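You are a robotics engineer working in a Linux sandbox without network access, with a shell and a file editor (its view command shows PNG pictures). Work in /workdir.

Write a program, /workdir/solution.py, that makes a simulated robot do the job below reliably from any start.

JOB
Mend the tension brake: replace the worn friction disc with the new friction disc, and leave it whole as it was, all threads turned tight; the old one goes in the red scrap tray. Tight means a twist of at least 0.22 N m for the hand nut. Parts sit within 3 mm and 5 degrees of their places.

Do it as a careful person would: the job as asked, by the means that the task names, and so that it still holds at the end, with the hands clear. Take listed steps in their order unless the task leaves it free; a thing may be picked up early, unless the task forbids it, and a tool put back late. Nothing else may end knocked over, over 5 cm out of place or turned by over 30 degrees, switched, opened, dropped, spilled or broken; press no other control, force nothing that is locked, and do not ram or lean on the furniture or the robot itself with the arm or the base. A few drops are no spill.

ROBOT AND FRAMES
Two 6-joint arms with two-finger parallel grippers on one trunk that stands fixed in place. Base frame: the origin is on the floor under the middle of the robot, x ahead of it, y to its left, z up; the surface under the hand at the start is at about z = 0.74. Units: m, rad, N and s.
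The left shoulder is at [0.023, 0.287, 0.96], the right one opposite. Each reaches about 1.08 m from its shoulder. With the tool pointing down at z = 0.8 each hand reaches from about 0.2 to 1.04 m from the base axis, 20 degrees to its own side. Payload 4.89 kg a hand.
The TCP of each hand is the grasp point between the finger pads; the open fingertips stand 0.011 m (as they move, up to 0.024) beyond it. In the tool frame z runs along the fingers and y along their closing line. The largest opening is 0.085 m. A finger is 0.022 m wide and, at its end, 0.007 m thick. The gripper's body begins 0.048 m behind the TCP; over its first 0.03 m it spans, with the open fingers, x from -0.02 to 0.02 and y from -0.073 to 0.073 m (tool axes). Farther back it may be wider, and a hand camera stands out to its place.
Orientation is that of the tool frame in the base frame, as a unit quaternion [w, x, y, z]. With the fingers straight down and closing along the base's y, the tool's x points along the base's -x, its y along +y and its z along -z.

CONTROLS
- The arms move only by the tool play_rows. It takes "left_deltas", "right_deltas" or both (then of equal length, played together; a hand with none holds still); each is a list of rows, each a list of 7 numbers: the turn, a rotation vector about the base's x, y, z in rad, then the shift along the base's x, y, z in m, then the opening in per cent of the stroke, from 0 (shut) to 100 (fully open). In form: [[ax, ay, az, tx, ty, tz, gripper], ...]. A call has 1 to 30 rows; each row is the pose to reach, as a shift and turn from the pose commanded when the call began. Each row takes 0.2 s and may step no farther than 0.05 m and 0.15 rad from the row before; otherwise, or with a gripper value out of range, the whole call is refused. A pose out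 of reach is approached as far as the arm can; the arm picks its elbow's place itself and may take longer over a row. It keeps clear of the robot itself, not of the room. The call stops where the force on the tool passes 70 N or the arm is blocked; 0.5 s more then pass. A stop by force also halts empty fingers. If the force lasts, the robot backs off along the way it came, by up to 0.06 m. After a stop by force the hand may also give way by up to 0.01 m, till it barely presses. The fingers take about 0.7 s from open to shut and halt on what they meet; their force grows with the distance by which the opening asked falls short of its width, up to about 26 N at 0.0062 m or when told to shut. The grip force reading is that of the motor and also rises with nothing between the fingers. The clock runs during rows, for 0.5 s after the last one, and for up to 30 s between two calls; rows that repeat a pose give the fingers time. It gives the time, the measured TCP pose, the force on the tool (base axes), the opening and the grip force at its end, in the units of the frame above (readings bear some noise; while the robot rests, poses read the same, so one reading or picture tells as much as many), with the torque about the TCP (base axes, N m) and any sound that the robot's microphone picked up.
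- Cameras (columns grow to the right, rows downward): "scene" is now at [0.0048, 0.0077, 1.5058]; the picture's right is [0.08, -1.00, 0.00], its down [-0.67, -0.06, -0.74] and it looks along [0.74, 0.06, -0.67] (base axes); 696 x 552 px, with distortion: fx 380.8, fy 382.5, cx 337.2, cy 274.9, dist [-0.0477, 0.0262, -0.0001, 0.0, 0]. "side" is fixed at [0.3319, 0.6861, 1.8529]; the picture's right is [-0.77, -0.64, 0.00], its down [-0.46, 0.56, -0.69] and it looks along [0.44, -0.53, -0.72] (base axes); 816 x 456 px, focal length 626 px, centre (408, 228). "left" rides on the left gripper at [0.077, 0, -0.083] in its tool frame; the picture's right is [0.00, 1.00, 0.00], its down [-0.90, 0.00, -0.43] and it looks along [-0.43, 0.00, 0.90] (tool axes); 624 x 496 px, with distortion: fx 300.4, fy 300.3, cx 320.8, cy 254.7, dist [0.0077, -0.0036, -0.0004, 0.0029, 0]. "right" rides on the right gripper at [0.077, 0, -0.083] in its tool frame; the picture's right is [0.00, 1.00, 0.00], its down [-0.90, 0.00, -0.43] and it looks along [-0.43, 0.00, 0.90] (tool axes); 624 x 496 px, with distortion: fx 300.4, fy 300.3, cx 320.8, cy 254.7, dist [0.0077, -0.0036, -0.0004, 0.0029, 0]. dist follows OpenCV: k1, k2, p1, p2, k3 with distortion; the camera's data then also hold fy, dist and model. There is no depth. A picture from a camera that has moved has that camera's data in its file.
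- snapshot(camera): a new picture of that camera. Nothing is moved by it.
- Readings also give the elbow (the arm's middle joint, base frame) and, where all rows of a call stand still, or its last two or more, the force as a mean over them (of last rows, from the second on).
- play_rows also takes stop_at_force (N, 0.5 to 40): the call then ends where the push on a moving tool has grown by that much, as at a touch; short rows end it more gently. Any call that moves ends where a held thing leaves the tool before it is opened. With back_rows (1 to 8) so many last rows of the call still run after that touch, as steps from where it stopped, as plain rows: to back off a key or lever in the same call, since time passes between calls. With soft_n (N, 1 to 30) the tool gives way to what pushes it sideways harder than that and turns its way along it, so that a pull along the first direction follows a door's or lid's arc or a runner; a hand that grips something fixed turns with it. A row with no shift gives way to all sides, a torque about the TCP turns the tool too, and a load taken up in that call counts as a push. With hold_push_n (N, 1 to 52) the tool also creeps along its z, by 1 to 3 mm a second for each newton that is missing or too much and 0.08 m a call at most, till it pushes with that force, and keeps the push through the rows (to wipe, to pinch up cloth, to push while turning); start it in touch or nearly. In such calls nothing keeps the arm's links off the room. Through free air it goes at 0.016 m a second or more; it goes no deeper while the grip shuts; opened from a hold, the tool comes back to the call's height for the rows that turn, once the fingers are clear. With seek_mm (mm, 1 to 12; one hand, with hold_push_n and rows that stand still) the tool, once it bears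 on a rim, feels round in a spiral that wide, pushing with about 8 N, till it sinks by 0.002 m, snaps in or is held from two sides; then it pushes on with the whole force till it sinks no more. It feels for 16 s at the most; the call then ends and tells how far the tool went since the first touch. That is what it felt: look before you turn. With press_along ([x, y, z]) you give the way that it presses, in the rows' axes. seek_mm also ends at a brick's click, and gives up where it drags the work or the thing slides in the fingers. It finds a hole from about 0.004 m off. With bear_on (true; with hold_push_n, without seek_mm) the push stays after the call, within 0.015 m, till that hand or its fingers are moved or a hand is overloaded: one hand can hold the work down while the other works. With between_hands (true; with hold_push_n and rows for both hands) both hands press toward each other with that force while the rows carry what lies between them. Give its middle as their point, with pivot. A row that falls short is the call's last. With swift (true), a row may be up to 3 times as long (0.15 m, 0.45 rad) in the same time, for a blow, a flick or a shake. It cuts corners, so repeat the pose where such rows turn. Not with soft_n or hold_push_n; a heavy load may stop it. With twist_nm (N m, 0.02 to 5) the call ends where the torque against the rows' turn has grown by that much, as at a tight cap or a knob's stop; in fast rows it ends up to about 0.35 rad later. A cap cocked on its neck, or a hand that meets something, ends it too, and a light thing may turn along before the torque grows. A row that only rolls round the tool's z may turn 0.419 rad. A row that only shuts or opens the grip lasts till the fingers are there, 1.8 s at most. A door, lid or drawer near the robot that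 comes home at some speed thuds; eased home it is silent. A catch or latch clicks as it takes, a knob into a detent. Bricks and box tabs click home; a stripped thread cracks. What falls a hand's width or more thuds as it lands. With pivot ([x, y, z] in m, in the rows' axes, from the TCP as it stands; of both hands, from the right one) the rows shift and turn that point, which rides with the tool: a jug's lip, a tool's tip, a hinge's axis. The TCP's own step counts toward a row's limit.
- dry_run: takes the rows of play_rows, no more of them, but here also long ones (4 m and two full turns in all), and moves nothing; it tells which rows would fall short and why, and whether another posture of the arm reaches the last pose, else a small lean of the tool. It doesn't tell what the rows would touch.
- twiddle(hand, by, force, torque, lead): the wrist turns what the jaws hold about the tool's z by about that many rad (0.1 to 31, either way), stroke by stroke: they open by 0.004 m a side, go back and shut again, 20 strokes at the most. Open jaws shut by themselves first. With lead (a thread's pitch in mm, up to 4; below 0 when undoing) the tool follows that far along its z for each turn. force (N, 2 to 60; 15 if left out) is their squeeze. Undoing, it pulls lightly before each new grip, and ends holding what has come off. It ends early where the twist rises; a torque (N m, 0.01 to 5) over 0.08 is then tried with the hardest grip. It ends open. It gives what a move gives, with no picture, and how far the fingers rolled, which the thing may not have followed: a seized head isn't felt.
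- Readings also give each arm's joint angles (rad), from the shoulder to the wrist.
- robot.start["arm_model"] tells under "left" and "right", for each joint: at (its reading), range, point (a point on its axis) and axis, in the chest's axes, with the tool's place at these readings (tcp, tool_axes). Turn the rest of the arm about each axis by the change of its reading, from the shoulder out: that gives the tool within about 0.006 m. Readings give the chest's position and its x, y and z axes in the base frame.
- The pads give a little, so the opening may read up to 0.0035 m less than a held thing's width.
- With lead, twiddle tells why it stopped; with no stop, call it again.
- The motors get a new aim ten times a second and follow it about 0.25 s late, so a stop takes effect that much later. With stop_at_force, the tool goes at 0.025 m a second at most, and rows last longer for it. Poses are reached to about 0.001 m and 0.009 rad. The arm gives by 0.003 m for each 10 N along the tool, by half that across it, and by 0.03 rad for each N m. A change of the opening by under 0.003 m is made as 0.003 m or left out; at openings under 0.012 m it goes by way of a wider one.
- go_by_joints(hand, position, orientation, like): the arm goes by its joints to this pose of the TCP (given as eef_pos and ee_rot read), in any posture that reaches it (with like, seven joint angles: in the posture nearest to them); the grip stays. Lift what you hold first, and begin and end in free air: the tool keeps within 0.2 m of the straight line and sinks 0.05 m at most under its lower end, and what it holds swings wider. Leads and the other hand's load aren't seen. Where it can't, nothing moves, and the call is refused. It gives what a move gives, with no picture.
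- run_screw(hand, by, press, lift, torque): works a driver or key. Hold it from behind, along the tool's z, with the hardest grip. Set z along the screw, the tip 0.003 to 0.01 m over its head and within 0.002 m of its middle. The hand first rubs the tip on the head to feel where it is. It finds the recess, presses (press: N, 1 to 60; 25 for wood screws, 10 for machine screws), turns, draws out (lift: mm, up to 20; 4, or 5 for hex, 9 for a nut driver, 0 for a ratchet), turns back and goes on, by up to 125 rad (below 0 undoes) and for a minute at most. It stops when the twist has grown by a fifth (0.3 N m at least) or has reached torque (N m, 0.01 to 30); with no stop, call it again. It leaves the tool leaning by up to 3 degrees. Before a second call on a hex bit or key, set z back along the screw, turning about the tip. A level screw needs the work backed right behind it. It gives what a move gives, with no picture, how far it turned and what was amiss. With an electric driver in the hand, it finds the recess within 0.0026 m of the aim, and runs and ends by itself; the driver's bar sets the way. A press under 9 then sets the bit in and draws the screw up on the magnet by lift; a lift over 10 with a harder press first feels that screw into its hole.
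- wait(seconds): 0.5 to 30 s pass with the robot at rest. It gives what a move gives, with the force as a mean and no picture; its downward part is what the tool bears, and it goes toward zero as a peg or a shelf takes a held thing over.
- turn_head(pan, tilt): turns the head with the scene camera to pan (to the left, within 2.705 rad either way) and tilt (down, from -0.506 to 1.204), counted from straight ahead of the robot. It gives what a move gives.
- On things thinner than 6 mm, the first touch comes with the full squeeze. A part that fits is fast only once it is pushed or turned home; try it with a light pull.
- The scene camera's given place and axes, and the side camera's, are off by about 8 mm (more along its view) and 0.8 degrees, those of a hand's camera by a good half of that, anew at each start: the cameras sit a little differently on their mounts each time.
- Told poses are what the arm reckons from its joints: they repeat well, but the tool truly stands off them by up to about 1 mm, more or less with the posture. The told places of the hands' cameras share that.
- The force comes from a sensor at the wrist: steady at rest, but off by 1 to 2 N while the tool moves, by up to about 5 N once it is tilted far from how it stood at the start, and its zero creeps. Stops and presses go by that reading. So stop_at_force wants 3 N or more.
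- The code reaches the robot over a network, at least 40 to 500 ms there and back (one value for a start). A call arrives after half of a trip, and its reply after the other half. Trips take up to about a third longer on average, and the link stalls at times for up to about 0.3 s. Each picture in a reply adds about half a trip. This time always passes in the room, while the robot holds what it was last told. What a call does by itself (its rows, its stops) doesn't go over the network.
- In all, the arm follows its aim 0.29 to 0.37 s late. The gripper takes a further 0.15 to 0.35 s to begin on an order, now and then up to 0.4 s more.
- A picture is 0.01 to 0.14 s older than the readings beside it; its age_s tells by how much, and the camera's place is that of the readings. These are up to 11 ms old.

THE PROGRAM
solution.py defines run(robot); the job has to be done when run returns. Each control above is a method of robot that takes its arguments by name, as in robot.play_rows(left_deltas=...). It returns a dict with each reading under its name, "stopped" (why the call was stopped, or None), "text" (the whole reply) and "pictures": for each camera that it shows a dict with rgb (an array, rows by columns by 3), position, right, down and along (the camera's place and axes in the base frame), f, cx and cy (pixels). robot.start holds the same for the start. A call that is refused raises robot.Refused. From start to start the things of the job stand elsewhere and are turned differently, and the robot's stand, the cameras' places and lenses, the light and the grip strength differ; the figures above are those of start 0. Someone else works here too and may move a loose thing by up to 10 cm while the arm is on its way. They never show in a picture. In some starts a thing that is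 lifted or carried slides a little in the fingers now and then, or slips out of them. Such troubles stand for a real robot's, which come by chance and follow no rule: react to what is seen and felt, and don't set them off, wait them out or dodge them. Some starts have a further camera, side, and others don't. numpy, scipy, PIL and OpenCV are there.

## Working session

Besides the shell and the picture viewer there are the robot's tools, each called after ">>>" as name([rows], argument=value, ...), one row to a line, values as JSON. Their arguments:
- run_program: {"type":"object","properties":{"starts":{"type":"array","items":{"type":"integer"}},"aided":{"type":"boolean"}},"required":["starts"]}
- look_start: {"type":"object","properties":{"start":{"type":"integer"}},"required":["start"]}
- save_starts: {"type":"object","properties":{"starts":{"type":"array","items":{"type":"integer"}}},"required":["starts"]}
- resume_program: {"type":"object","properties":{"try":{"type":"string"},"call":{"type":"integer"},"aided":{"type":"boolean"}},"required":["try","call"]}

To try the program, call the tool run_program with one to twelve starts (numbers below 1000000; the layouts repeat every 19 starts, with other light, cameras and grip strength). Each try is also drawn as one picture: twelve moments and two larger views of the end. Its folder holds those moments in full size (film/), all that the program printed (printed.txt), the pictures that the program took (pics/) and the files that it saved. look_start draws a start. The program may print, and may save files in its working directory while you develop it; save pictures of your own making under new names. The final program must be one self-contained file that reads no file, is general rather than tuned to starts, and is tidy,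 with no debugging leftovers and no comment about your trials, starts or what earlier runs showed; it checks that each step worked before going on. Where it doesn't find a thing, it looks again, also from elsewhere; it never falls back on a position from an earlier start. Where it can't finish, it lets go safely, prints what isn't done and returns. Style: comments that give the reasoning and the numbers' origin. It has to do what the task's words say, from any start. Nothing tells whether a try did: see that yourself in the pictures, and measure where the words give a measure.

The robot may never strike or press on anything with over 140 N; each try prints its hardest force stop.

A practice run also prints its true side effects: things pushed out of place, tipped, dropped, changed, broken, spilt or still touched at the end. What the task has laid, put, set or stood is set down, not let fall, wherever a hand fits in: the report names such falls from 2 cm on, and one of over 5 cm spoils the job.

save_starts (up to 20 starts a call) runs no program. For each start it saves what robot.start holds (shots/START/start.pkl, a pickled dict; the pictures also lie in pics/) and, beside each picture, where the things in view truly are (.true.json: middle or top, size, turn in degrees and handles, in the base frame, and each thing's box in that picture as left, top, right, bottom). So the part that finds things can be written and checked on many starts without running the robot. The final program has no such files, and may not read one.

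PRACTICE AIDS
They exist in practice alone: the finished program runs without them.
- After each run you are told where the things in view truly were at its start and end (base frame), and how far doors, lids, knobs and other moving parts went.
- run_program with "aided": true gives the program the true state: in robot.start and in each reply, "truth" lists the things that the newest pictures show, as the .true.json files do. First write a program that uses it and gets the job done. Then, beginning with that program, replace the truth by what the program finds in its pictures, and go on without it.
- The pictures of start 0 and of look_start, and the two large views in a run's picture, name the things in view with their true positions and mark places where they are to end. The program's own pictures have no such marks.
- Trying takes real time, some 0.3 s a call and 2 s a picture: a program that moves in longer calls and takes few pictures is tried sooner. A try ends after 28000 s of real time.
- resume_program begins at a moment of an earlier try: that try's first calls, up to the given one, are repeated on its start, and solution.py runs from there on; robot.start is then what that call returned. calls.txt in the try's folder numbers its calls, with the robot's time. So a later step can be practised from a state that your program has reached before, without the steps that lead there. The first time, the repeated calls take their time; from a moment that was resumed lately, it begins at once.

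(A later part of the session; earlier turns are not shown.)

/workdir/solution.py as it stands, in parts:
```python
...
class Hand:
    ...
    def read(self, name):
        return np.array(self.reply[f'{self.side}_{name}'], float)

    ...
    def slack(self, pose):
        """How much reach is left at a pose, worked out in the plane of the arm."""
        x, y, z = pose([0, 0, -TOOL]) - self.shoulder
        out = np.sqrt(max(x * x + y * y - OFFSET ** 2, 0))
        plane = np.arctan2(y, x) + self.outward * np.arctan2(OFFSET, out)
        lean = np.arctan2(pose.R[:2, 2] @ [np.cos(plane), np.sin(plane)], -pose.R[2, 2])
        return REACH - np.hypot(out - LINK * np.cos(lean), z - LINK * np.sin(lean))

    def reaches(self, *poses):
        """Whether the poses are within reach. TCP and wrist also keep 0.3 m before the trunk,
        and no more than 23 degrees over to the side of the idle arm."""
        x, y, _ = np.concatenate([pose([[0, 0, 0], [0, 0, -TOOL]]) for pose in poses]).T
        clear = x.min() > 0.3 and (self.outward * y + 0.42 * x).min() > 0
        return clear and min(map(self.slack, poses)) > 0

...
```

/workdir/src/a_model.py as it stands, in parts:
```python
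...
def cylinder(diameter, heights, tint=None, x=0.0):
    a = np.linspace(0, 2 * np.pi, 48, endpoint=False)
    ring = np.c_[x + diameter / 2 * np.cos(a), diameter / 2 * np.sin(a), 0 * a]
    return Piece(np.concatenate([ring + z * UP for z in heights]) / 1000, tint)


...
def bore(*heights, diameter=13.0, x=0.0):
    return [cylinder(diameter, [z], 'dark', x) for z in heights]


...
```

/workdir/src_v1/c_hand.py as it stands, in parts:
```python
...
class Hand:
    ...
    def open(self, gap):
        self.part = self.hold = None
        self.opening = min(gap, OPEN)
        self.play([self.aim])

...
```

```bash
cd /workdir; sed -n 1160,1520p solution.py
```

```text
        return cost

    def ready(self, part, tool, pose):
        """Whether a part that is gripped so can go straight on the spindle."""
        heading, lean = tool_angles(tool.R)
        swing = wrap(heading - self.heading() - pose.yaw + self.brake.yaw)
        return pose.tilt < 0.01 and abs(lean - part.lean) < 0.01 and (part.round or abs(swing) < 0.5)

    def take_from_bench(self, part, wished):
        """Gives whether the part is now held upright and in a known place between the fingers."""
        choice = self.choose_grip(part, wished)
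        if not choice:
            self.make_room(part)
            raise Mishap(f'there was no room to grip the {part.name}')
        hand, tool, pose, width = choice
        self.use(hand)
        hand.opening, part.sure = min(width + SPARE, OPEN), False
        part.misses.append((tool, part.pose))
        self.travel(hand, tool + 0.04 * UP)
        hand.settle(tool + 0.04 * UP)
        if hand.feel(tool, 6):
            raise Mishap(f'the hand met something on its way to the {part.name}')
        hold = tool.inverse() @ pose
        # In a grip that is not square, the part swings round to some other width.
        hand.grasp(part, hold, width, 0.003 if abs(hold.R[1, 2]) <= SQUARE else width - 0.005)
        ready = self.ready(part, tool, pose)
        if ready:
            # It may have been moved since the last picture. Seen from the side, as in
            # a slanted grip, its place is less sure than it was from above.
            self.gripped = self.see_held(hand)
            ready = np.linalg.norm(self.gripped.p - hand.hold.p) < (0.004 if part.lean else 0.003)
            if ready and not part.lean:
                hand.hold = self.gripped + [0, hand.hold.p[1] - self.gripped.p[1], 0]
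        if not self.lift_off(hand):
            raise Mishap(f'the {part.name} does not come up')
        part.misses = []
        return ready

    def make_room(self, part):
        """Clear other parts away from one that is hemmed in, until it can be gripped:
        the nearest loose ones, then those that overhang it on the spindle."""
        near = [other for other in [*self.stack, self.new] if other is not part and other.pose
                and not self.in_tray(other.pose)
                and apart(other.pose.p, part.pose.p) < part.radius + other.radius + 0.06]
        loose = [other for other in near if not self.on_spindle(other.pose)]
        for other in sorted(loose, key=lambda other: apart(other.pose.p, part.pose.p)):
            self.locate(other, self.main)
            if self.choose_grip(other, self.main):
                self.take_from_bench(other, self.main)
                self.park(self.active)
                if self.choose_grip(part, self.main):
                    return
        if apart(part.pose.p, self.brake.p) < 0.12:
            for other in [*self.stack, self.new]:
                if self.fitted(other) and not self.choose_grip(part, self.main):
                    self.bring(other, 'bench')

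    def see_held(self, hand):
        """The held part's pose in the tool frame. One view cannot tell a shift along the
        fingers from one across them; either shows as a shift in x."""
        view, part = hand.look(), hand.part
        doubt = [.004, .001, 0, 0, 0, 0 if part.round else .03]
        pose, _ = fit([view], part.shape, view.tool @ hand.hold, doubt,
                      reaches=(4, 3, 2, 1.5), slide=24, axes=view.tool.R)
        return view.tool.inverse() @ pose

    # ----------------------------------------------------- putting it down

    def set_down(self, hand, tool, level):
        """Lower the held part until it or the hand touches, and let go."""
        part = hand.part
        tool = tool + (level - tool(hand.body())[:, 2].min()) * UP
        # Feeling begins above the tray's wall (35 mm), in case something has been moved here.
        self.travel(hand, tool + 0.04 * UP)
        deepest = tool + (level - 0.006 - tool(pad_ends(hand.width))[:, 2].min()) * UP
        if not hand.feel(deepest, 4, step=0.002):
            raise Mishap(f'there is nothing under the {part.name}')
        if hand.pose.p[2] > tool.p[2] + HOVER:
            raise Mishap(f'something is in the way of the {part.name}')
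        pose = tool @ hand.hold
        hand.release()
        part.pose = upright([*pose.p[:2], level], pose.yaw) if pose.tilt < 0.6 else pose
        part.sure = pose.tilt < 0.2
        # A part that topples does so toward the palm, so the hand also draws back.
        hand.move(hand.aim + 0.045 * UP + -0.03 * (not part.sure) * hand.aim.R[:, 2])

    def park(self, hand):
        """Stand the held part, as upright as the grip allows, on the nearest bare place before
        the brake from which the main hand can take it again."""
        part, relief, body = hand.part, self.relief(), hand.body()
        square = abs(hand.hold.R[1, 2]) <= SQUARE
        lean = np.clip(lean_for(hand.hold.R[:, 2]), *LEANS) if square else tool_angles(hand.aim.R)[1]
        wish = self.heading() if part.round else np.clip(hand.heading_for(self.brake.yaw), -2.1, 2.1)
        stand = upright([0, 0, 0], self.brake.yaw)
        again = stand @ part.grip(stand.R.T @ tool_axes(self.heading(), part.lean))[0]
        again = again + max(0.0015 - part.grip_z, 0) * UP
        outline, room = stand(part.points()) * [1, 1, 0], again(hand_points(part.width + SPARE))
        bare, options = self.overview.mask('bench'), []
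        # From 0.12 m before the spindle on, the hand is clear of the base and the drum.
        for dx, dy in itertools.product(np.arange(-0.27, -0.11, 0.015), np.arange(-0.3, 0.36, 0.015)):
            spot = self.brake.p + [dx, dy, 0]
            seen = sample(bare, self.overview.project(spot + grid(0.05, 0.025))[None]).mean()
            # The cost is the way in m, plus 1 for each drawback. Someone may move the part
            # by 10 cm, and it had better be in reach then too.
            crowded = sum(relief.room(outline + spot, margin) < -0.001 for margin in (.015, .03, .05))
            far = 3 * max(0.08 - self.main.slack(again + spot), 0) + (not self.main.reaches(again + spot))
            cost = (np.hypot(dx, dy) + max(0.9 - seen, 0) + crowded + far
                    + (relief.room(room + spot, 0.02) < 0))
            for heading in (wish, 0.0, -0.7, 0.7, -1.4, 1.4):
                tool = hand.carrying(spot, heading, lean)
                tool = tool + (self.z - tool(body)[:, 2].min()) * UP
                if hand.reaches(tool, tool + 0.06 * UP) and relief.room(tool(body), 0.02) > -0.001:
                    options.append((cost + 0.3 * abs(heading - wish), tool))
                    break
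        if not options:
            raise GiveUp(f'there is no room for the {part.name}')
        self.set_down(hand, min(options, key=lambda option: option[0])[1], self.z)

    def scrap(self, hand):
        """Lay the held disc in the tray; False if this grip does not allow it."""
        point, relief = self.tray.pose(TRAY_FLOOR * UP), self.relief()
        tools = [hand.carrying(point, heading) for heading in np.radians([0, 15, -15, 30, -30])]
        tools = [tool for tool in tools
                 if hand.reaches(tool, tool + 0.06 * UP) and (tool @ hand.hold).tilt < 0.2
                 and relief.room((tool + 0.01 * UP)(hand_points(hand.width + SPARE)), 0.002) > 0]
        if not tools:
            return False
        self.set_down(hand, tools[0], point[2])
        self.locate(self.tray, hand)
        self.locate(self.worn, hand)
        if not self.in_tray(self.worn.pose):
            raise Mishap('the worn disc has missed the tray')
        return True

    # --------------------------------------------------------- the spindle

    def thread_on(self, hand):
        """Bring the held part's bore over the spindle, and slide it down to its seat."""
        part, brake = hand.part, hand.brake
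        heading = self.heading() if part.round else hand.heading_for(brake.yaw)

        def at(z):
            return hand.carrying(brake(z * UP), heading)

        def height():
            return (hand.pose @ hand.hold).p[2] - brake.p[2]

        self.travel(hand, at(SPINDLE_TOP + HOVER))
        hand.settle(at(SPINDLE_TOP + HOVER))
        slid = np.linalg.norm(self.see_held(hand).p - self.gripped.p)
        if slid > 0.002:
            raise Mishap(f'the {part.name} has slid in the fingers')
        if hand.feel(at(SPINDLE_TOP + 0.005), 4):
            raise Mishap(f'the {part.name} meets the spindle too soon')
        if part is self.nut:
            return self.screw_on(hand)
        # The bores have 1 mm of play and a 1 mm chamfer, which leads in under 10 N.
        if hand.feel(at(SPINDLE_TOP - 0.009), 10, step=0.002):
            hand.play([hand.aim] * 5, hold_push_n=8, seek_mm=5, press_along=[0, 0, -1])
            if height() > SPINDLE_TOP - 0.007:
                raise Mishap(f'the {part.name} did not find the spindle')
        # A bore may catch on the thread for a moment, which reads as a touch too.
        for _ in range(3):
            touched = hand.feel(hand.aim + (part.seat - 0.006 - height()) * UP, 8)
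            if touched and height() < part.seat + 0.006:
                break
        else:
            raise Mishap(f'the {part.name} did not come to its seat')
        hand.release()
        part.pose = self.seat(part)
        hand.back_off()

    # ------------------------------------------------------------- the nut

    def regrip(self, hand, wrist, z):
        """Let go of the nut, turn the wrist to this angle, and grip again at height z."""
        hand.release()
        hand.roll(wrist - hand.wrist)
        hand.aim = Pose([*hand.aim.p[:2], hand.pose.p[2]], hand.aim.R)
        hand.settle(Pose([*hand.brake.p[:2], z], hand.aim.R))
        hand.grasp(self.nut, hand.hold + [-hand.hold.p[0], 0, 0], self.nut.width)

    def engaged(self, hand):
        """Whether the nut stands a light pull. Only then may the fingers open."""
        return hand.feel(hand.aim + 0.008 * UP, 8, step=0.001)

    def unscrew(self, hand):
        """Turn under a pull of 3 N, so that the hand follows the thread."""
        home, z, turned = hand.wrist, hand.aim.p[2], 0.0
        for _ in range(12):
            # A hand nut that stands 1.2 N m, five times tight, is not forced.
            angle, stuck = hand.roll(STROKE - hand.wrist, twist_nm=1.2,
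                                     hold_push_n=3, press_along=[0, 0, 1])
            if not self.engaged(hand) and self.lift_off(hand):
                hand.roll(home - hand.wrist)
                return
            if stuck:
                break
            turned += angle
            self.thread = max(self.thread, turned)
            self.regrip(hand, -STROKE, z + min(turned / (2 * np.pi) * PITCH, 0.01))
        raise Mishap('the hand nut does not come off')

    def screw_on(self, hand):
        """Run the nut down under a push of 4 N, quickly as far as the thread is known to
        go, then slowly: the twist rises by 2.5 N m a rad at the end, and stops come late."""
        hand.play([hand.aim] * 5, hold_push_n=5)
        home, z = hand.wrist, hand.pose.p[2]
        turned, _ = hand.roll(-STROKE - home, hold_push_n=4, twist_nm=0.15)
        if not self.engaged(hand):
            raise Mishap('the hand nut has not taken the thread')
        while turned < 45:  # rad: the spindle stands 10 mm, or 36 rad, over the collar
            if hand.wrist < 0.1 - STROKE:
                self.regrip(hand, STROKE, z - turned / (2 * np.pi) * PITCH)
            room, quick = hand.wrist + STROKE, self.thread - 1.0 - turned
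            angle, step = (min(room, quick), 0.4) if quick > 0.3 else (min(room, 1.5), 0.05)
            angle, stopped = hand.roll(-angle, step, hold_push_n=4, twist_nm=0.15)
            turned += angle
            if stopped or hand.read('wrist_torque')[2] > 0.2:
                break
        if not self.thread - 3 < turned < 45:
            raise Mishap(f'the hand nut has not run down its thread ({turned:.0f} rad)')
        if hand.wrist < 0.5 - STROKE:
            self.regrip(hand, 0.0, hand.pose.p[2])
        twist = 0.0
        for _ in range(20):
            hand.roll(-0.025, rest=2)
            twist = max(twist, hand.read('wrist_torque')[2])
            if twist > TWIST:
                break
        hand.release()
        self.nut.pose = self.seat(self.nut)
        hand.back_off()
        hand.roll(home - hand.wrist)
        # The torque reading is off by up to 0.04 N m.
        if twist < TIGHT + 0.04:
            raise Mishap(f'the hand nut took only {twist:.2f} N m')
        print(f'hand nut tightened to {twist:.2f} N m')

    # ----------------------------------------------------------- the steps

    def recover(self):
        """After a mishap: a part still held goes on the bench, or stays where it is
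        stuck, and the hand comes away."""
        hand = self.active
        hand.wait(1.5)
        carrying = hand.holds() and self.lift_off(hand)
        if not carrying:
            hand.release()
            hand.feel(hand.aim + max(self.z + 0.2 - hand.aim.p[2], 0) * UP, 25, step=0.02)
        if abs(hand.wrist) > 2 and hand.aim.R[2, 2] < -0.99:
            hand.roll(-hand.wrist)
        if carrying:
            self.park(hand)

    def arrived(self, part, goal):
        """Whether a part that got away has landed where it was to go."""
        if goal == 'tray':
            return self.in_tray(part.pose)
        seat = self.seat(part)
        return (goal == 'spindle' and part is not self.nut
                and np.linalg.norm(part.pose.p - seat.p) < 0.003
                and (part.round or abs(wrap(part.pose.yaw - seat.yaw)) < 0.15))

    def bring(self, part, goal):
        """Take a part from wherever it is to goal: 'bench', 'tray' or 'spindle'."""
        if goal == 'bench' and not self.fitted(part):
            return
        hand, trouble = self.main, False
        below = self.order[:self.order.index(part)] if goal == 'spindle' else []
        if goal == 'tray':
            hand = min(self.hands, key=lambda hand: apart(hand.shoulder, self.tray.pose.p))
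        for attempt in range(TRIES):
            try:
                if trouble:
                    self.recover()
                    trouble = False
                if attempt or not self.fitted(part):
                    self.locate(part, hand)
                    if self.arrived(part, goal):
                        return
                if part is self.new and not self.fitted(part) and part.pose.p[2] > self.z + 0.018:
                    # It is still on its stand, which may have been moved with it.
                    self.peg.pose = upright([*part.pose.p[:2], self.z])
                if goal == 'tray':
                    self.locate(self.tray, hand)
                if self.fitted(part):
                    self.take_from_spindle(part, hand)
                    ready = False
                else:
                    ready = self.take_from_bench(part, hand)
                if goal == 'tray' and self.scrap(self.active):
                    return
                # Parts that came off again to make room have to go back first.
                missing = [other for other in below if not self.fitted(other)]
                if goal == 'spindle' and ready and self.active is hand and not missing:
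                    return self.thread_on(hand)
                self.park(self.active)
                if goal == 'bench':
                    return
                for other in missing:
                    self.bring(other, 'spindle')
            except Mishap as mishap:
                print(f'{mishap}; trying again')
                trouble = True
        raise GiveUp(f'the {part.name} could not be brought to the {goal}')

    def find_supplies(self):
        """The tray and the new disc are found first, so that nothing is stood in their way."""
        self.locate(self.new, self.main, self.brake.p + [0, 0.2, 0])
        self.peg.pose = upright([*self.new.pose.p[:2], self.z])
        other = self.hands[self.main is self.hands[0]]
        # Each arm's reckoning is off by up to 1 mm in its own way.
        self.calibrate(other, [.001, .001, .001, 0, 0, 0])
        self.locate(self.tray, other, self.brake.p + [0, -0.25, 0])

    def inspect(self):
        view = self.look_at(self.brake(0.1 * UP), self.main, 0.24, 0.6)
        if not view or fit([view], self.brake_shape(), self.brake, [.001] * 3 + [0] * 3)[1] < 0.5:
            raise GiveUp('the brake does not look as it did')

    def steps(self):
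        yield 'find the brake', self.find_brake
        yield 'find the new disc and the tray', self.find_supplies
        for part in self.stack[:5]:
            yield f'take the {part.name} off', lambda part=part: self.bring(part, 'bench')
        yield 'put the worn disc in the scrap tray', lambda: self.bring(self.worn, 'tray')
        for part in self.order:
            yield f'fit the {part.name}', lambda part=part: self.bring(part, 'spindle')
        yield 'see that the brake is whole', self.inspect

    def withdraw(self):
        """Empty the hands and take them away."""
        for _ in range(3):
            try:
                if self.active and (self.active.part or self.active.opening == 0):
                    self.recover()
                return self.use(None)
            except (Mishap, GiveUp) as reason:
                print(f'on the way back: {reason}')


def run(robot):
    job = Job(robot)
    todo = list(job.steps())
    try:
        while todo:
            todo[0][1]()
            todo.pop(0)
        print('done: the new disc is in, the brake is closed, the worn disc is in the tray')
    except Exception as reason:  # whatever it was, the hands still have to let go safely
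        print(f'stopped: {reason}\nnot done: ' + '; '.join(name for name, _ in todo))
    job.withdraw()
```

```bash
cd /workdir; awk 'length>105 {print FILENAME": "FNR": "$0}' src/[a-e]*.py; python -m pyflakes solution.py 2>/dev/null; grep -n -i -E "start [0-9]|trial|earlier run|debug" solution.py
```

```text
src/a_model.py: 276:                [cylinder(41.3, (7.5, 21)), cylinder(29, (0, 7.5)), cylinder(39.5, [22])], bore(-.1, 22.1),
src/e_job.py: 186:             far = 3 * max(0.08 - self.main.slack(again + spot), 0) + (not self.main.reaches(again + spot))
```

```bash
cd /workdir; python - <<'E'
import re
p='src/a_model.py'; s=open(p).read()
old="""               [cylinder(41.3, (7.5, 21)), cylinder(29, (0, 7.5)), cylinder(39.5, [22])], bore(-.1, 22.1),
               seat=.138,"""
new="""               [cylinder(41.3, (7.5, 21)), cylinder(29, (0, 7.5)), cylinder(39.5, [22])],
               bore(-.1, 22.1), seat=.138,"""
assert old in s; open(p,'w').write(s.replace(old,new))
p='src/e_job.py'; s=open(p).read()
old="""            far = 3 * max(0.08 - self.main.slack(again + spot), 0) + (not self.main.reaches(again + spot))
"""
new="""            retake = again + spot
            far = 3 * max(0.08 - self.main.slack(retake), 0) + (not self.main.reaches(retake))
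"""
assert old in s; open(p,'w').write(s.replace(old,new))
E
./build.sh; awk 'length>105' solution.py | wc -l; md5sum solution.py; cp -r src src_v5; cp solution.py solution_v5.py
```

```text
1513 solution.py
0
b88471354bcc645507b1b77bb4177baa  solution.py
```

>>> run_program(starts=[100,101,102,103,104,105,106,107,108,109,110,111], aided=false)

```text
start 100: the program ran to its end; ended at 569 s after 259 calls; force stops 0; side effects: none; picture: runs/026_start100/film.png
truly, at the start (base frame, m): new friction disc middle [0.78, 0.164, 0.766], turned 36.0 degrees; brake drum middle [0.78, 0.0, 0.804], turned -90.0 degrees; pressure plate middle [0.78, -0.024, 0.827], turned -90.0 degrees; brake spring middle [0.78, 0.0, 0.851], turned -90.0 degrees; thrust collar middle [0.78, 0.0, 0.872], turned -90.0 degrees; hand nut middle [0.78, 0.0, 0.889], turned -90.0 degrees; red scrap tray top [0.87, -0.3, 0.745], turned -90.0 degrees
truly, at the end (base frame, m): new friction disc middle [0.78, 0.0, 0.784], turned 36.0 degrees; brake drum middle [0.78, 0.0, 0.804], turned -90.0 degrees; pressure plate middle [0.78, -0.024, 0.827], turned -91.0 degrees; brake spring middle [0.78, 0.0, 0.851], turned -90.0 degrees; thrust collar middle [0.78, 0.0, 0.872], turned -94.0 degrees; hand nut middle [0.78, 0.0, 0.889], turned -174.0 degrees; worn friction disc middle [0.868, -0.301, 0.749], turned -90.0 degrees; red scrap tray top [0.87, -0.3, 0.745], turned -90.0 degrees
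hand nut tightened to 0.44 N m
done: the new disc is in, the brake is closed, the worn disc is in the tray

start 101: the program ran to its end; ended at 618 s after 257 calls; force stops 0; side effects: none; picture: runs/026_start101/film.png
truly, at the start (base frame, m): new friction disc middle [0.88, 0.221, 0.766], turned -18.0 degrees; brake drum middle [0.78, -0.05, 0.804], turned -90.0 degrees; pressure plate middle [0.78, -0.074, 0.827], turned -90.0 degrees; brake spring middle [0.78, -0.05, 0.851], turned -90.0 degrees; thrust collar middle [0.78, -0.05, 0.872], turned -90.0 degrees; hand nut middle [0.78, -0.05, 0.889], turned -90.0 degrees; red scrap tray top [0.87, -0.35, 0.745], turned -90.0 degrees; scrap tray middle [0.87, -0.35, 0.757], turned -90.0 degrees
truly, at the end (base frame, m): new friction disc middle [0.78, -0.05, 0.784], turned -18.0 degrees; brake drum middle [0.78, -0.05, 0.804], turned -90.0 degrees; pressure plate middle [0.78, -0.074, 0.827], turned -90.0 degrees; brake spring middle [0.78, -0.05, 0.851], turned -90.0 degrees; thrust collar middle [0.78, -0.05, 0.872], turned -90.0 degrees; hand nut middle [0.78, -0.05, 0.889], turned -174.0 degrees; worn friction disc middle [0.868, -0.349, 0.749], turned -90.0 degrees; red scrap tray top [0.87, -0.35, 0.745], turned -90.0 degrees
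hand nut tightened to 0.34 N m
done: the new disc is in, the brake is closed, the worn disc is in the tray

start 102: the program ran to its end; ended at 642 s after 260 calls; force stops 0; side effects: none; picture: runs/026_start102/film.png
truly, at the start (base frame, m): new friction disc middle [0.902, 0.291, 0.766], turned -14.0 degrees; brake drum middle [0.83, 0.15, 0.804], turned -90.0 degrees; pressure plate middle [0.83, 0.126, 0.827], turned -90.0 degrees; brake spring middle [0.83, 0.15, 0.851], turned -90.0 degrees; thrust collar middle [0.83, 0.15, 0.872], turned -90.0 degrees; hand nut middle [0.83, 0.15, 0.889], turned -90.0 degrees; red scrap tray top [0.92, -0.15, 0.745], turned -90.0 degrees
truly, at the end (base frame, m): new friction disc middle [0.83, 0.15, 0.784], turned -14.0 degrees; brake drum middle [0.83, 0.15, 0.804], turned -90.0 degrees; pressure plate middle [0.83, 0.126, 0.827], turned -91.0 degrees; brake spring middle [0.831, 0.15, 0.851], turned -90.0 degrees; thrust collar middle [0.83, 0.15, 0.872], turned -90.0 degrees; hand nut middle [0.83, 0.15, 0.889], turned -170.0 degrees; worn friction disc middle [0.918, -0.151, 0.749], turned -90.0 degrees; red scrap tray top [0.92, -0.15, 0.745], turned -90.0 degrees
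hand nut tightened to 0.35 N m
done: the new disc is in, the brake is closed, the worn disc is in the tray

start 103: the program ran to its end; ended at 611 s after 258 calls; force stops 0; side effects: none; picture: runs/026_start103/film.png
truly, at the start (base frame, m): new friction disc middle [0.755, 0.324, 0.766], turned -5.0 degrees; brake drum middle [0.78, 0.15, 0.804], turned -90.0 degrees; pressure plate middle [0.78, 0.126, 0.827], turned -90.0 degrees; brake spring middle [0.78, 0.15, 0.851], turned -90.0 degrees; thrust collar middle [0.78, 0.15, 0.872], turned -90.0 degrees; hand nut middle [0.78, 0.15, 0.889], turned -90.0 degrees; red scrap tray top [0.87, -0.15, 0.745], turned -90.0 degrees; disc peg middle [0.755, 0.324, 0.758], turned -95.0 degrees
truly, at the end (base frame, m): new friction disc middle [0.78, 0.15, 0.784], turned -6.0 degrees; brake drum middle [0.78, 0.15, 0.804], turned -90.0 degrees; pressure plate middle [0.781, 0.126, 0.827], turned -90.0 degrees; brake spring middle [0.78, 0.15, 0.851], turned -90.0 degrees; thrust collar middle [0.78, 0.15, 0.872], turned -90.0 degrees; hand nut middle [0.78, 0.15, 0.889], turned -176.0 degrees; worn friction disc middle [0.867, -0.149, 0.749], turned -91.0 degrees; red scrap tray top [0.87, -0.15, 0.745], turned -90.0 degrees
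hand nut tightened to 0.40 N m
done: the new disc is in, the brake is closed, the worn disc is in the tray

start 104: the program ran to its end; ended at 616 s after 275 calls; force stops 0; side effects: none; picture: runs/026_start104/film.png
truly, at the start (base frame, m): new friction disc middle [0.8, 0.258, 0.766], turned -34.0 degrees; brake drum middle [0.78, -0.05, 0.804], turned -90.0 degrees; pressure plate middle [0.78, -0.074, 0.827], turned -90.0 degrees; brake spring middle [0.78, -0.05, 0.851], turned -90.0 degrees; thrust collar middle [0.78, -0.05, 0.872], turned -90.0 degrees; hand nut middle [0.78, -0.05, 0.889], turned -90.0 degrees; red scrap tray top [0.87, -0.35, 0.745], turned -90.0 degrees
truly, at the end (base frame, m): new friction disc middle [0.78, -0.05, 0.784], turned -34.0 degrees; brake drum middle [0.78, -0.05, 0.804], turned -86.0 degrees; pressure plate middle [0.78, -0.074, 0.827], turned -90.0 degrees; brake spring middle [0.78, -0.05, 0.851], turned -90.0 degrees; thrust collar middle [0.78, -0.05, 0.872], turned -96.0 degrees; hand nut middle [0.78, -0.05, 0.889], turned -176.0 degrees; worn friction disc middle [0.868, -0.351, 0.749], turned -83.0 degrees; red scrap tray top [0.87, -0.35, 0.745], turned -90.0 degrees
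the brake drum has slid in the fingers; trying again
hand nut tightened to 0.45 N m
done: the new disc is in, the brake is closed, the worn disc is in the tray

start 105: the program ran to its end; ended at 660 s after 258 calls; force stops 0; side effects: none; picture: runs/026_start105/film.png
truly, at the start (base frame, m): new friction disc middle [0.833, 0.24, 0.766], turned 21.0 degrees; brake drum middle [0.78, -0.05, 0.804], turned -90.0 degrees; pressure plate middle [0.78, -0.074, 0.827], turned -90.0 degrees; brake spring middle [0.78, -0.05, 0.851], turned -90.0 degrees; thrust collar middle [0.78, -0.05, 0.872], turned -90.0 degrees; hand nut middle [0.78, -0.05, 0.889], turned -90.0 degrees; red scrap tray top [0.87, -0.35, 0.745], turned -90.0 degrees
truly, at the end (base frame, m): new friction disc middle [0.78, -0.05, 0.784], turned 21.0 degrees; brake drum middle [0.78, -0.05, 0.804], turned -90.0 degrees; pressure plate middle [0.78, -0.074, 0.827], turned -90.0 degrees; brake spring middle [0.78, -0.05, 0.851], turned -90.0 degrees; thrust collar middle [0.78, -0.05, 0.872], turned -90.0 degrees; hand nut middle [0.78, -0.05, 0.889], turned -175.0 degrees; worn friction disc middle [0.868, -0.352, 0.749], turned -91.0 degrees; red scrap tray top [0.87, -0.35, 0.745], turned -90.0 degrees
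hand nut tightened to 0.34 N m
done: the new disc is in, the brake is closed, the worn disc is in the tray

start 106: the program ran to its end; ended at 651 s after 272 calls; force stops 0; side effects: none; picture: runs/026_start106/film.png
truly, at the start (base frame, m): new friction disc middle [0.788, 0.291, 0.766], turned -9.0 degrees; brake drum middle [0.78, 0.0, 0.804], turned -90.0 degrees; pressure plate middle [0.78, -0.024, 0.827], turned -90.0 degrees; brake spring middle [0.78, 0.0, 0.851], turned -90.0 degrees; thrust collar middle [0.78, 0.0, 0.872], turned -90.0 degrees; hand nut middle [0.78, 0.0, 0.889], turned -90.0 degrees; red scrap tray top [0.87, -0.3, 0.745], turned -90.0 degrees; disc peg middle [0.788, 0.291, 0.758], turned -99.0 degrees
truly, at the end (base frame, m): new friction disc middle [0.78, 0.0, 0.784], turned -9.0 degrees; brake drum middle [0.78, 0.0, 0.804], turned -90.0 degrees; pressure plate middle [0.78, -0.024, 0.827], turned -89.0 degrees; brake spring middle [0.781, 0.0, 0.851], turned -90.0 degrees; thrust collar middle [0.78, 0.0, 0.872], turned -90.0 degrees; hand nut middle [0.78, 0.0, 0.889], turned -172.0 degrees; worn friction disc middle [0.868, -0.3, 0.749], turned -85.0 degrees; red scrap tray top [0.87, -0.3, 0.745], turned -90.0 degrees
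the pressure plate slipped out of the fingers; trying again
hand nut tightened to 0.36 N m
done: the new disc is in, the brake is closed, the worn disc is in the tray

start 107: the program ran to its end; ended at 600 s after 258 calls; force stops 0; side effects: none; picture: runs/026_start107/film.png
truly, at the start (base frame, m): new friction disc middle [0.81, 0.197, 0.766], turned -8.0 degrees; brake drum middle [0.78, 0.05, 0.804], turned -90.0 degrees; pressure plate middle [0.78, 0.026, 0.827], turned -90.0 degrees; brake spring middle [0.78, 0.05, 0.851], turned -90.0 degrees; thrust collar middle [0.78, 0.05, 0.872], turned -90.0 degrees; hand nut middle [0.78, 0.05, 0.889], turned -90.0 degrees; red scrap tray top [0.87, -0.25, 0.745], turned -90.0 degrees
truly, at the end (base frame, m): new friction disc middle [0.78, 0.05, 0.784], turned -8.0 degrees; brake drum middle [0.78, 0.05, 0.804], turned -90.0 degrees; pressure plate middle [0.78, 0.026, 0.827], turned -90.0 degrees; brake spring middle [0.78, 0.05, 0.851], turned -85.0 degrees; thrust collar middle [0.78, 0.05, 0.872], turned -90.0 degrees; hand nut middle [0.78, 0.05, 0.889], turned -179.0 degrees; worn friction disc middle [0.867, -0.248, 0.749], turned -85.0 degrees; red scrap tray top [0.87, -0.25, 0.745], turned -90.0 degrees
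hand nut tightened to 0.42 N m
done: the new disc is in, the brake is closed, the worn disc is in the tray

start 108: the program ran to its end; ended at 591 s after 259 calls; force stops 0; side effects: none; picture: runs/026_start108/film.png
truly, at the start (base frame, m): new friction disc middle [0.888, 0.159, 0.766], turned -16.0 degrees; brake drum middle [0.78, -0.05, 0.804], turned -90.0 degrees; pressure plate middle [0.78, -0.074, 0.827], turned -90.0 degrees; brake spring middle [0.78, -0.05, 0.851], turned -90.0 degrees; thrust collar middle [0.78, -0.05, 0.872], turned -90.0 degrees; hand nut middle [0.78, -0.05, 0.889], turned -90.0 degrees; red scrap tray top [0.87, -0.35, 0.745], turned -90.0 degrees
truly, at the end (base frame, m): new friction disc middle [0.78, -0.05, 0.784], turned -16.0 degrees; brake drum middle [0.78, -0.05, 0.804], turned -90.0 degrees; pressure plate middle [0.781, -0.074, 0.827], turned -90.0 degrees; brake spring middle [0.781, -0.05, 0.851], turned -90.0 degrees; thrust collar middle [0.78, -0.05, 0.872], turned -90.0 degrees; hand nut middle [0.78, -0.05, 0.889], turned -175.0 degrees; worn friction disc middle [0.87, -0.349, 0.749], turned -90.0 degrees; red scrap tray top [0.87, -0.35, 0.745], turned -90.0 degrees
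hand nut tightened to 0.45 N m
done: the new disc is in, the brake is closed, the worn disc is in the tray

start 109: the program ran to its end; ended at 654 s after 268 calls; force stops 0; side effects: none; picture: runs/026_start109/film.png
truly, at the start (base frame, m): new friction disc middle [0.769, 0.205, 0.766], turned 16.0 degrees; brake drum middle [0.78, -0.05, 0.804], turned -90.0 degrees; pressure plate middle [0.78, -0.074, 0.827], turned -90.0 degrees; brake spring middle [0.78, -0.05, 0.851], turned -90.0 degrees; thrust collar middle [0.78, -0.05, 0.872], turned -90.0 degrees; hand nut middle [0.78, -0.05, 0.889], turned -90.0 degrees; red scrap tray top [0.87, -0.35, 0.745], turned -90.0 degrees; scrap tray middle [0.87, -0.35, 0.757], turned -90.0 degrees
truly, at the end (base frame, m): new friction disc middle [0.78, -0.05, 0.784], turned 16.0 degrees; brake drum middle [0.78, -0.05, 0.804], turned -90.0 degrees; pressure plate middle [0.781, -0.074, 0.827], turned -90.0 degrees; brake spring middle [0.781, -0.051, 0.851], turned -97.0 degrees; thrust collar middle [0.78, -0.05, 0.872], turned -90.0 degrees; hand nut middle [0.78, -0.05, 0.889], turned -174.0 degrees; worn friction disc middle [0.867, -0.349, 0.749], turned -90.0 degrees; red scrap tray top [0.87, -0.35, 0.745], turned -90.0 degrees
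the fingers shut to 0 mm, not on the pressure plate; trying again
hand nut tightened to 0.34 N m
done: the new disc is in, the brake is closed, the worn disc is in the tray

start 110: the program ran to its end; ended at 174 s after 91 calls; force stops 0; side effects: none; picture: runs/026_start110/film.png
truly, at the start (base frame, m): new friction disc middle [0.851, 0.307, 0.766], turned -2.0 degrees; brake drum middle [0.78, 0.05, 0.804], turned -90.0 degrees; pressure plate middle [0.78, 0.026, 0.827], turned -90.0 degrees; brake spring middle [0.78, 0.05, 0.851], turned -90.0 degrees; thrust collar middle [0.78, 0.05, 0.872], turned -90.0 degrees; hand nut middle [0.78, 0.05, 0.889], turned -90.0 degrees; red scrap tray top [0.87, -0.25, 0.745], turned -90.0 degrees
truly, at the end (base frame, m): new friction disc middle [0.851, 0.307, 0.766], turned -2.0 degrees; brake drum middle [0.78, 0.05, 0.804], turned -90.0 degrees; pressure plate middle [0.78, 0.026, 0.827], turned -90.0 degrees; brake spring middle [0.78, 0.05, 0.851], turned -90.0 degrees; thrust collar middle [0.78, 0.05, 0.872], turned -90.0 degrees; hand nut middle [0.78, 0.05, 0.889], turned -90.0 degrees; red scrap tray top [0.87, -0.25, 0.745], turned -90.0 degrees
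stopped: the brake was not found
not done: find the brake; find the new disc and the tray; take the hand nut off; take the thrust collar off; take the brake spring off; take the pressure plate off; take the brake drum off; put the worn disc in the scrap tray; fit the new disc; fit the brake drum; fit the pressure plate; fit the brake spring; fit the thrust collar; fit the hand nut; see that the brake is whole

start 111: the program ran to its end; ended at 591 s after 253 calls; force stops 0; side effects: none; picture: runs/026_start111/film.png
truly, at the start (base frame, m): new friction disc middle [0.933, 0.235, 0.766], turned 31.0 degrees; brake drum middle [0.78, 0.05, 0.804], turned -90.0 degrees; pressure plate middle [0.78, 0.026, 0.827], turned -90.0 degrees; brake spring middle [0.78, 0.05, 0.851], turned -90.0 degrees; thrust collar middle [0.78, 0.05, 0.872], turned -90.0 degrees; hand nut middle [0.78, 0.05, 0.889], turned -90.0 degrees; red scrap tray top [0.87, -0.25, 0.745], turned -90.0 degrees
truly, at the end (base frame, m): new friction disc middle [0.78, 0.05, 0.784], turned 30.0 degrees; brake drum middle [0.78, 0.05, 0.804], turned -90.0 degrees; pressure plate middle [0.78, 0.026, 0.827], turned -89.0 degrees; brake spring middle [0.781, 0.05, 0.851], turned -90.0 degrees; thrust collar middle [0.78, 0.05, 0.872], turned -90.0 degrees; hand nut middle [0.78, 0.05, 0.889], turned -175.0 degrees; worn friction disc middle [0.868, -0.25, 0.749], turned -90.0 degrees; red scrap tray top [0.87, -0.25, 0.745], turned -90.0 degrees
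hand nut tightened to 0.39 N m
done: the new disc is in, the brake is closed, the worn disc is in the tray
```

```bash
cd /workdir; ls runs/026_start110 runs/026_start110/pics | head -80; head -30 runs/026_start110/calls.txt; cat dev/show.py; cat dev/off.py
```

```text
runs/026_start110:
calls.txt
film
film.png
pics
printed.txt
solution.py

runs/026_start110/pics:
000_left.json
000_left.png
000_right.json
000_right.png
000_scene.json
000_scene.png
000_side.json
000_side.png
004_left.json
004_left.png
006_left.json
006_left.png
009_left.json
009_left.png
011_left.json
011_left.png
014_left.json
014_left.png
016_left.json
016_left.png
019_left.json
019_left.png
021_left.json
021_left.png
024_left.json
024_left.png
026_left.json
026_left.png
029_left.json
029_left.png
031_left.json
031_left.png
034_left.json
034_left.png
036_left.json
036_left.png
039_left.json
039_left.png
041_left.json
041_left.png
044_left.json
044_left.png
046_left.json
046_left.png
049_left.json
049_left.png
051_left.json
051_left.png
054_left.json
054_left.png
056_left.json
056_left.png
059_left.json
059_left.png
061_left.json
061_left.png
064_left.json
064_left.png
066_left.json
066_left.png
069_left.json
069_left.png
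071_left.json
071_left.png
074_left.json
074_left.png
077_left.json
077_left.png
081_right.json
081_right.png
084_right.json
1 2.6 s play_rows
2 5.5 s play_rows
3 5.7 s snapshot
4 8.7 s play_rows
5 8.9 s snapshot
6 11.4 s play_rows
7 11.6 s snapshot
8 14.2 s play_rows
9 14.4 s snapshot
10 17.8 s play_rows
11 18.0 s snapshot
12 20.8 s play_rows
13 21.0 s snapshot
14 23.6 s play_rows
15 23.8 s snapshot
16 26.4 s play_rows
17 26.6 s snapshot
18 30.5 s play_rows
19 30.7 s snapshot
20 33.9 s play_rows
21 34.1 s snapshot
22 36.7 s play_rows
23 36.9 s snapshot
24 39.5 s play_rows
25 39.7 s snapshot
26 43.3 s play_rows
27 43.5 s snapshot
28 46.8 s play_rows
29 47.0 s snapshot
30 49.6 s play_rows
import sys; sys.path.insert(0,'/workdir')
from dev.data import *
# show.py out cols scale run:idx[,idx..] ...
out,cols,sc=sys.argv[1],int(sys.argv[2]),float(sys.argv[3]); ims=[]
for a in sys.argv[4:]:
    r,ids=a.split(':'); L=loadlog('runs/'+r)
    for i in ids.split(','):
        for j in ([int(i)] if i.lstrip('-').isdigit() else [k for k,e in enumerate(L) if e['tag']==i.replace('_',' ')][:1]):
            im=cv2.resize(L[j]['pic']['rgb'],None,fx=sc,fy=sc,interpolation=cv2.INTER_AREA if sc<1 else cv2.INTER_CUBIC)
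            cv2.putText(im,f"{r} {j} {L[j]['tag']}",(3,12),0,0.4,(255,255,0)); ims.append(im)
w=max(i.shape[1] for i in ims);h=max(i.shape[0] for i in ims)
M=np.zeros((h*((len(ims)+cols-1)//cols),w*cols,3),np.uint8)
for k,i in enumerate(ims): M[h*(k//cols):h*(k//cols)+i.shape[0],w*(k%cols):w*(k%cols)+i.shape[1]]=i
cv2.imwrite(out,M[...,::-1])
import sys,time,pickle; sys.path.insert(0,'/workdir')
from clean import *; from dev.data import *
np.set_printoptions(precision=1,suppress=True,linewidth=170)
class FR: start=pickle.load(open('/workdir/shots/0/start.pkl','rb'))
def view(e,mount=None):
    m=e['mount'] if mount is None else mount
    v=View(e['pic'],Pose(e['p'],e['R']),e['gap'],np.zeros(6) if m is None else m)
    if m is None: fit([v],[],Pose(),np.zeros(6),True,(8,6,5,4,3,2,2),slide=50)
    return v
def job(e):
    J=Job(FR)
    if e['brake']: J.brake=Pose(*e['brake']); J.z=J.brake.p[2]
    for t in J.things:
        if t.name in e['things']: t.pose=Pose(*e['things'][t.name])
    return J
def part(J,n): return [t for t in J.things if n in t.name][0]
def draw(v,e,items,sc=2,crop=None):
    im=cv2.resize(e['pic']['rgb'],None,fx=sc,fy=sc,interpolation=cv2.INTER_CUBIC); P=[]
    for shape,pose,col in items:
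        pts=v.project(pose(v.outline(shape,pose,[])[0])); P.append(pts)
        for q in pts: cv2.circle(im,tuple(np.rint((q+.5)*sc-.5).astype(int)),1,col,-1)
    if crop:
        c=np.clip((np.concatenate(P).mean(0)*sc).astype(int),crop*sc,np.array(im.shape[1::-1])-crop*sc); im=im[c[1]-crop*sc:c[1]+crop*sc,c[0]-crop*sc:c[0]+crop*sc]
    return im
def tile(ims,cols,out='/workdir/v/a.png'):
    w=max(i.shape[1] for i in ims);h=max(i.shape[0] for i in ims)
    M=np.zeros((h*((len(ims)+cols-1)//cols),w*cols,3),np.uint8)
    for k,i in enumerate(ims): M[h*(k//cols):h*(k//cols)+i.shape[0],w*(k%cols):w*(k%cols)+i.shape[1]]=i
    cv2.imwrite(out,M[...,::-1])
```

View /workdir/runs/026_start110/film.png

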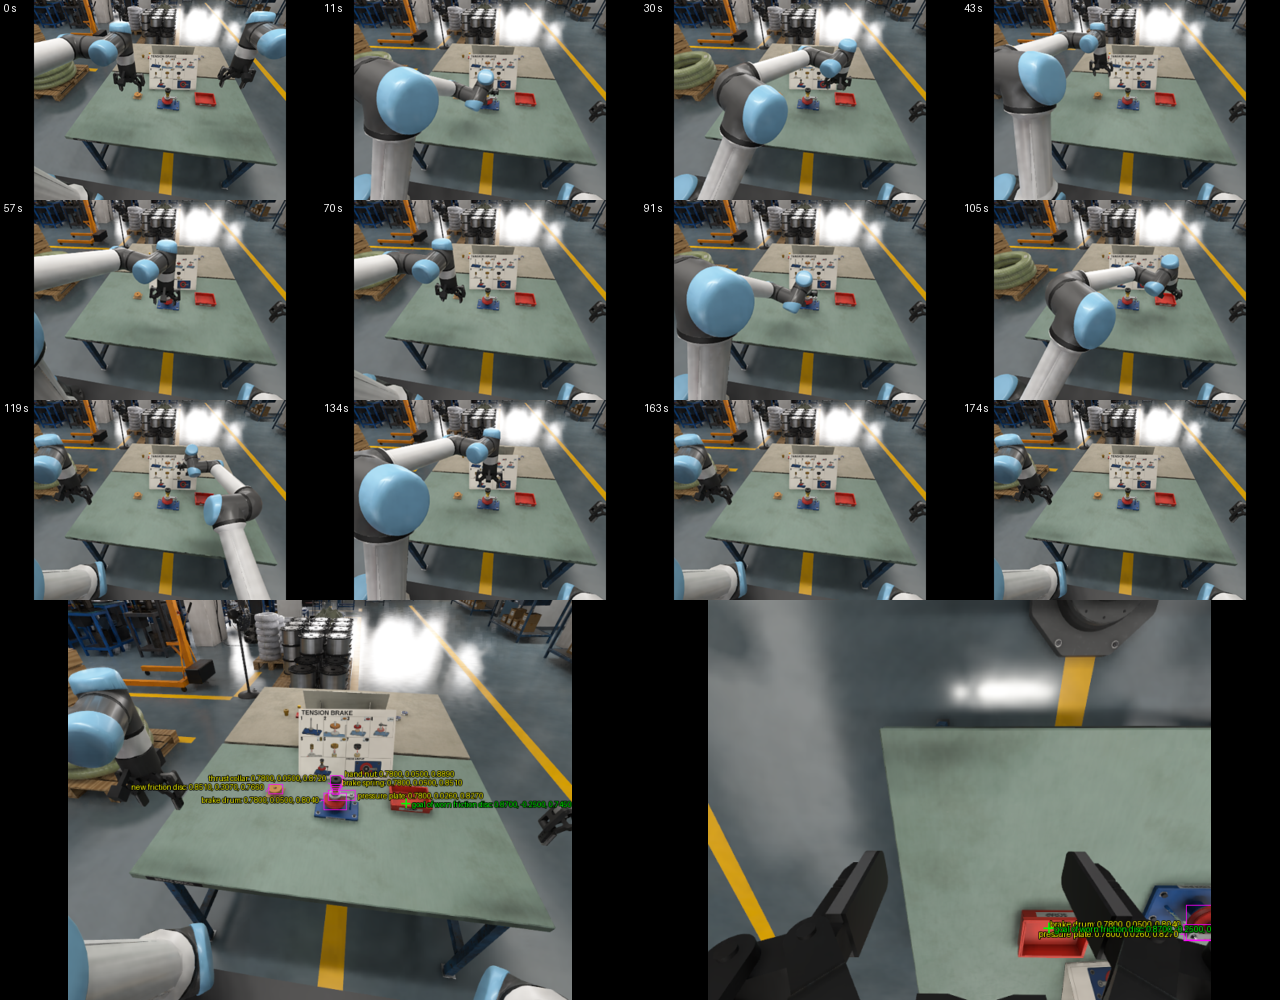

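```bash
cd /workdir; cat runs/026_start110/pics/004_left.json; echo; cat dev/data.py; python - <<'E'
import cv2,numpy as np
ims=[cv2.imread(f'/workdir/runs/026_start110/pics/{i:03d}_left.png') for i in (4,6,9,11)]
cv2.imwrite('/workdir/v/a.png',np.vstack([np.hstack(ims[:2]),np.hstack(ims[2:])]))
E
```

```text
{"position": [0.6175, 0.0493, 1.1182], "right": [0.0004, 1.0, -0.0006], "down": [0.9017, -0.0001, 0.4324], "along": [0.4324, -0.0008, -0.9017], "f": 300.4, "cx": 320.8, "cy": 254.7, "fy": 300.3, "dist": [0.0077, -0.0036, -0.0004, 0.0029, 0], "model": "radial", "age_s": 0.043}
import pickle, numpy as np, cv2, glob
def loadlog(d):
    L=pickle.load(open(d+'/log.pkl','rb'))
    for e in L:
        c=e['pic']; c['rgb']=cv2.imdecode(c['rgb'],1)
        for k in ('position','right','down','along'): c[k]=np.array(c[k])
    return L
STARTS=[0,1,2,3,4,5,6,7,9,10,11,12]
```

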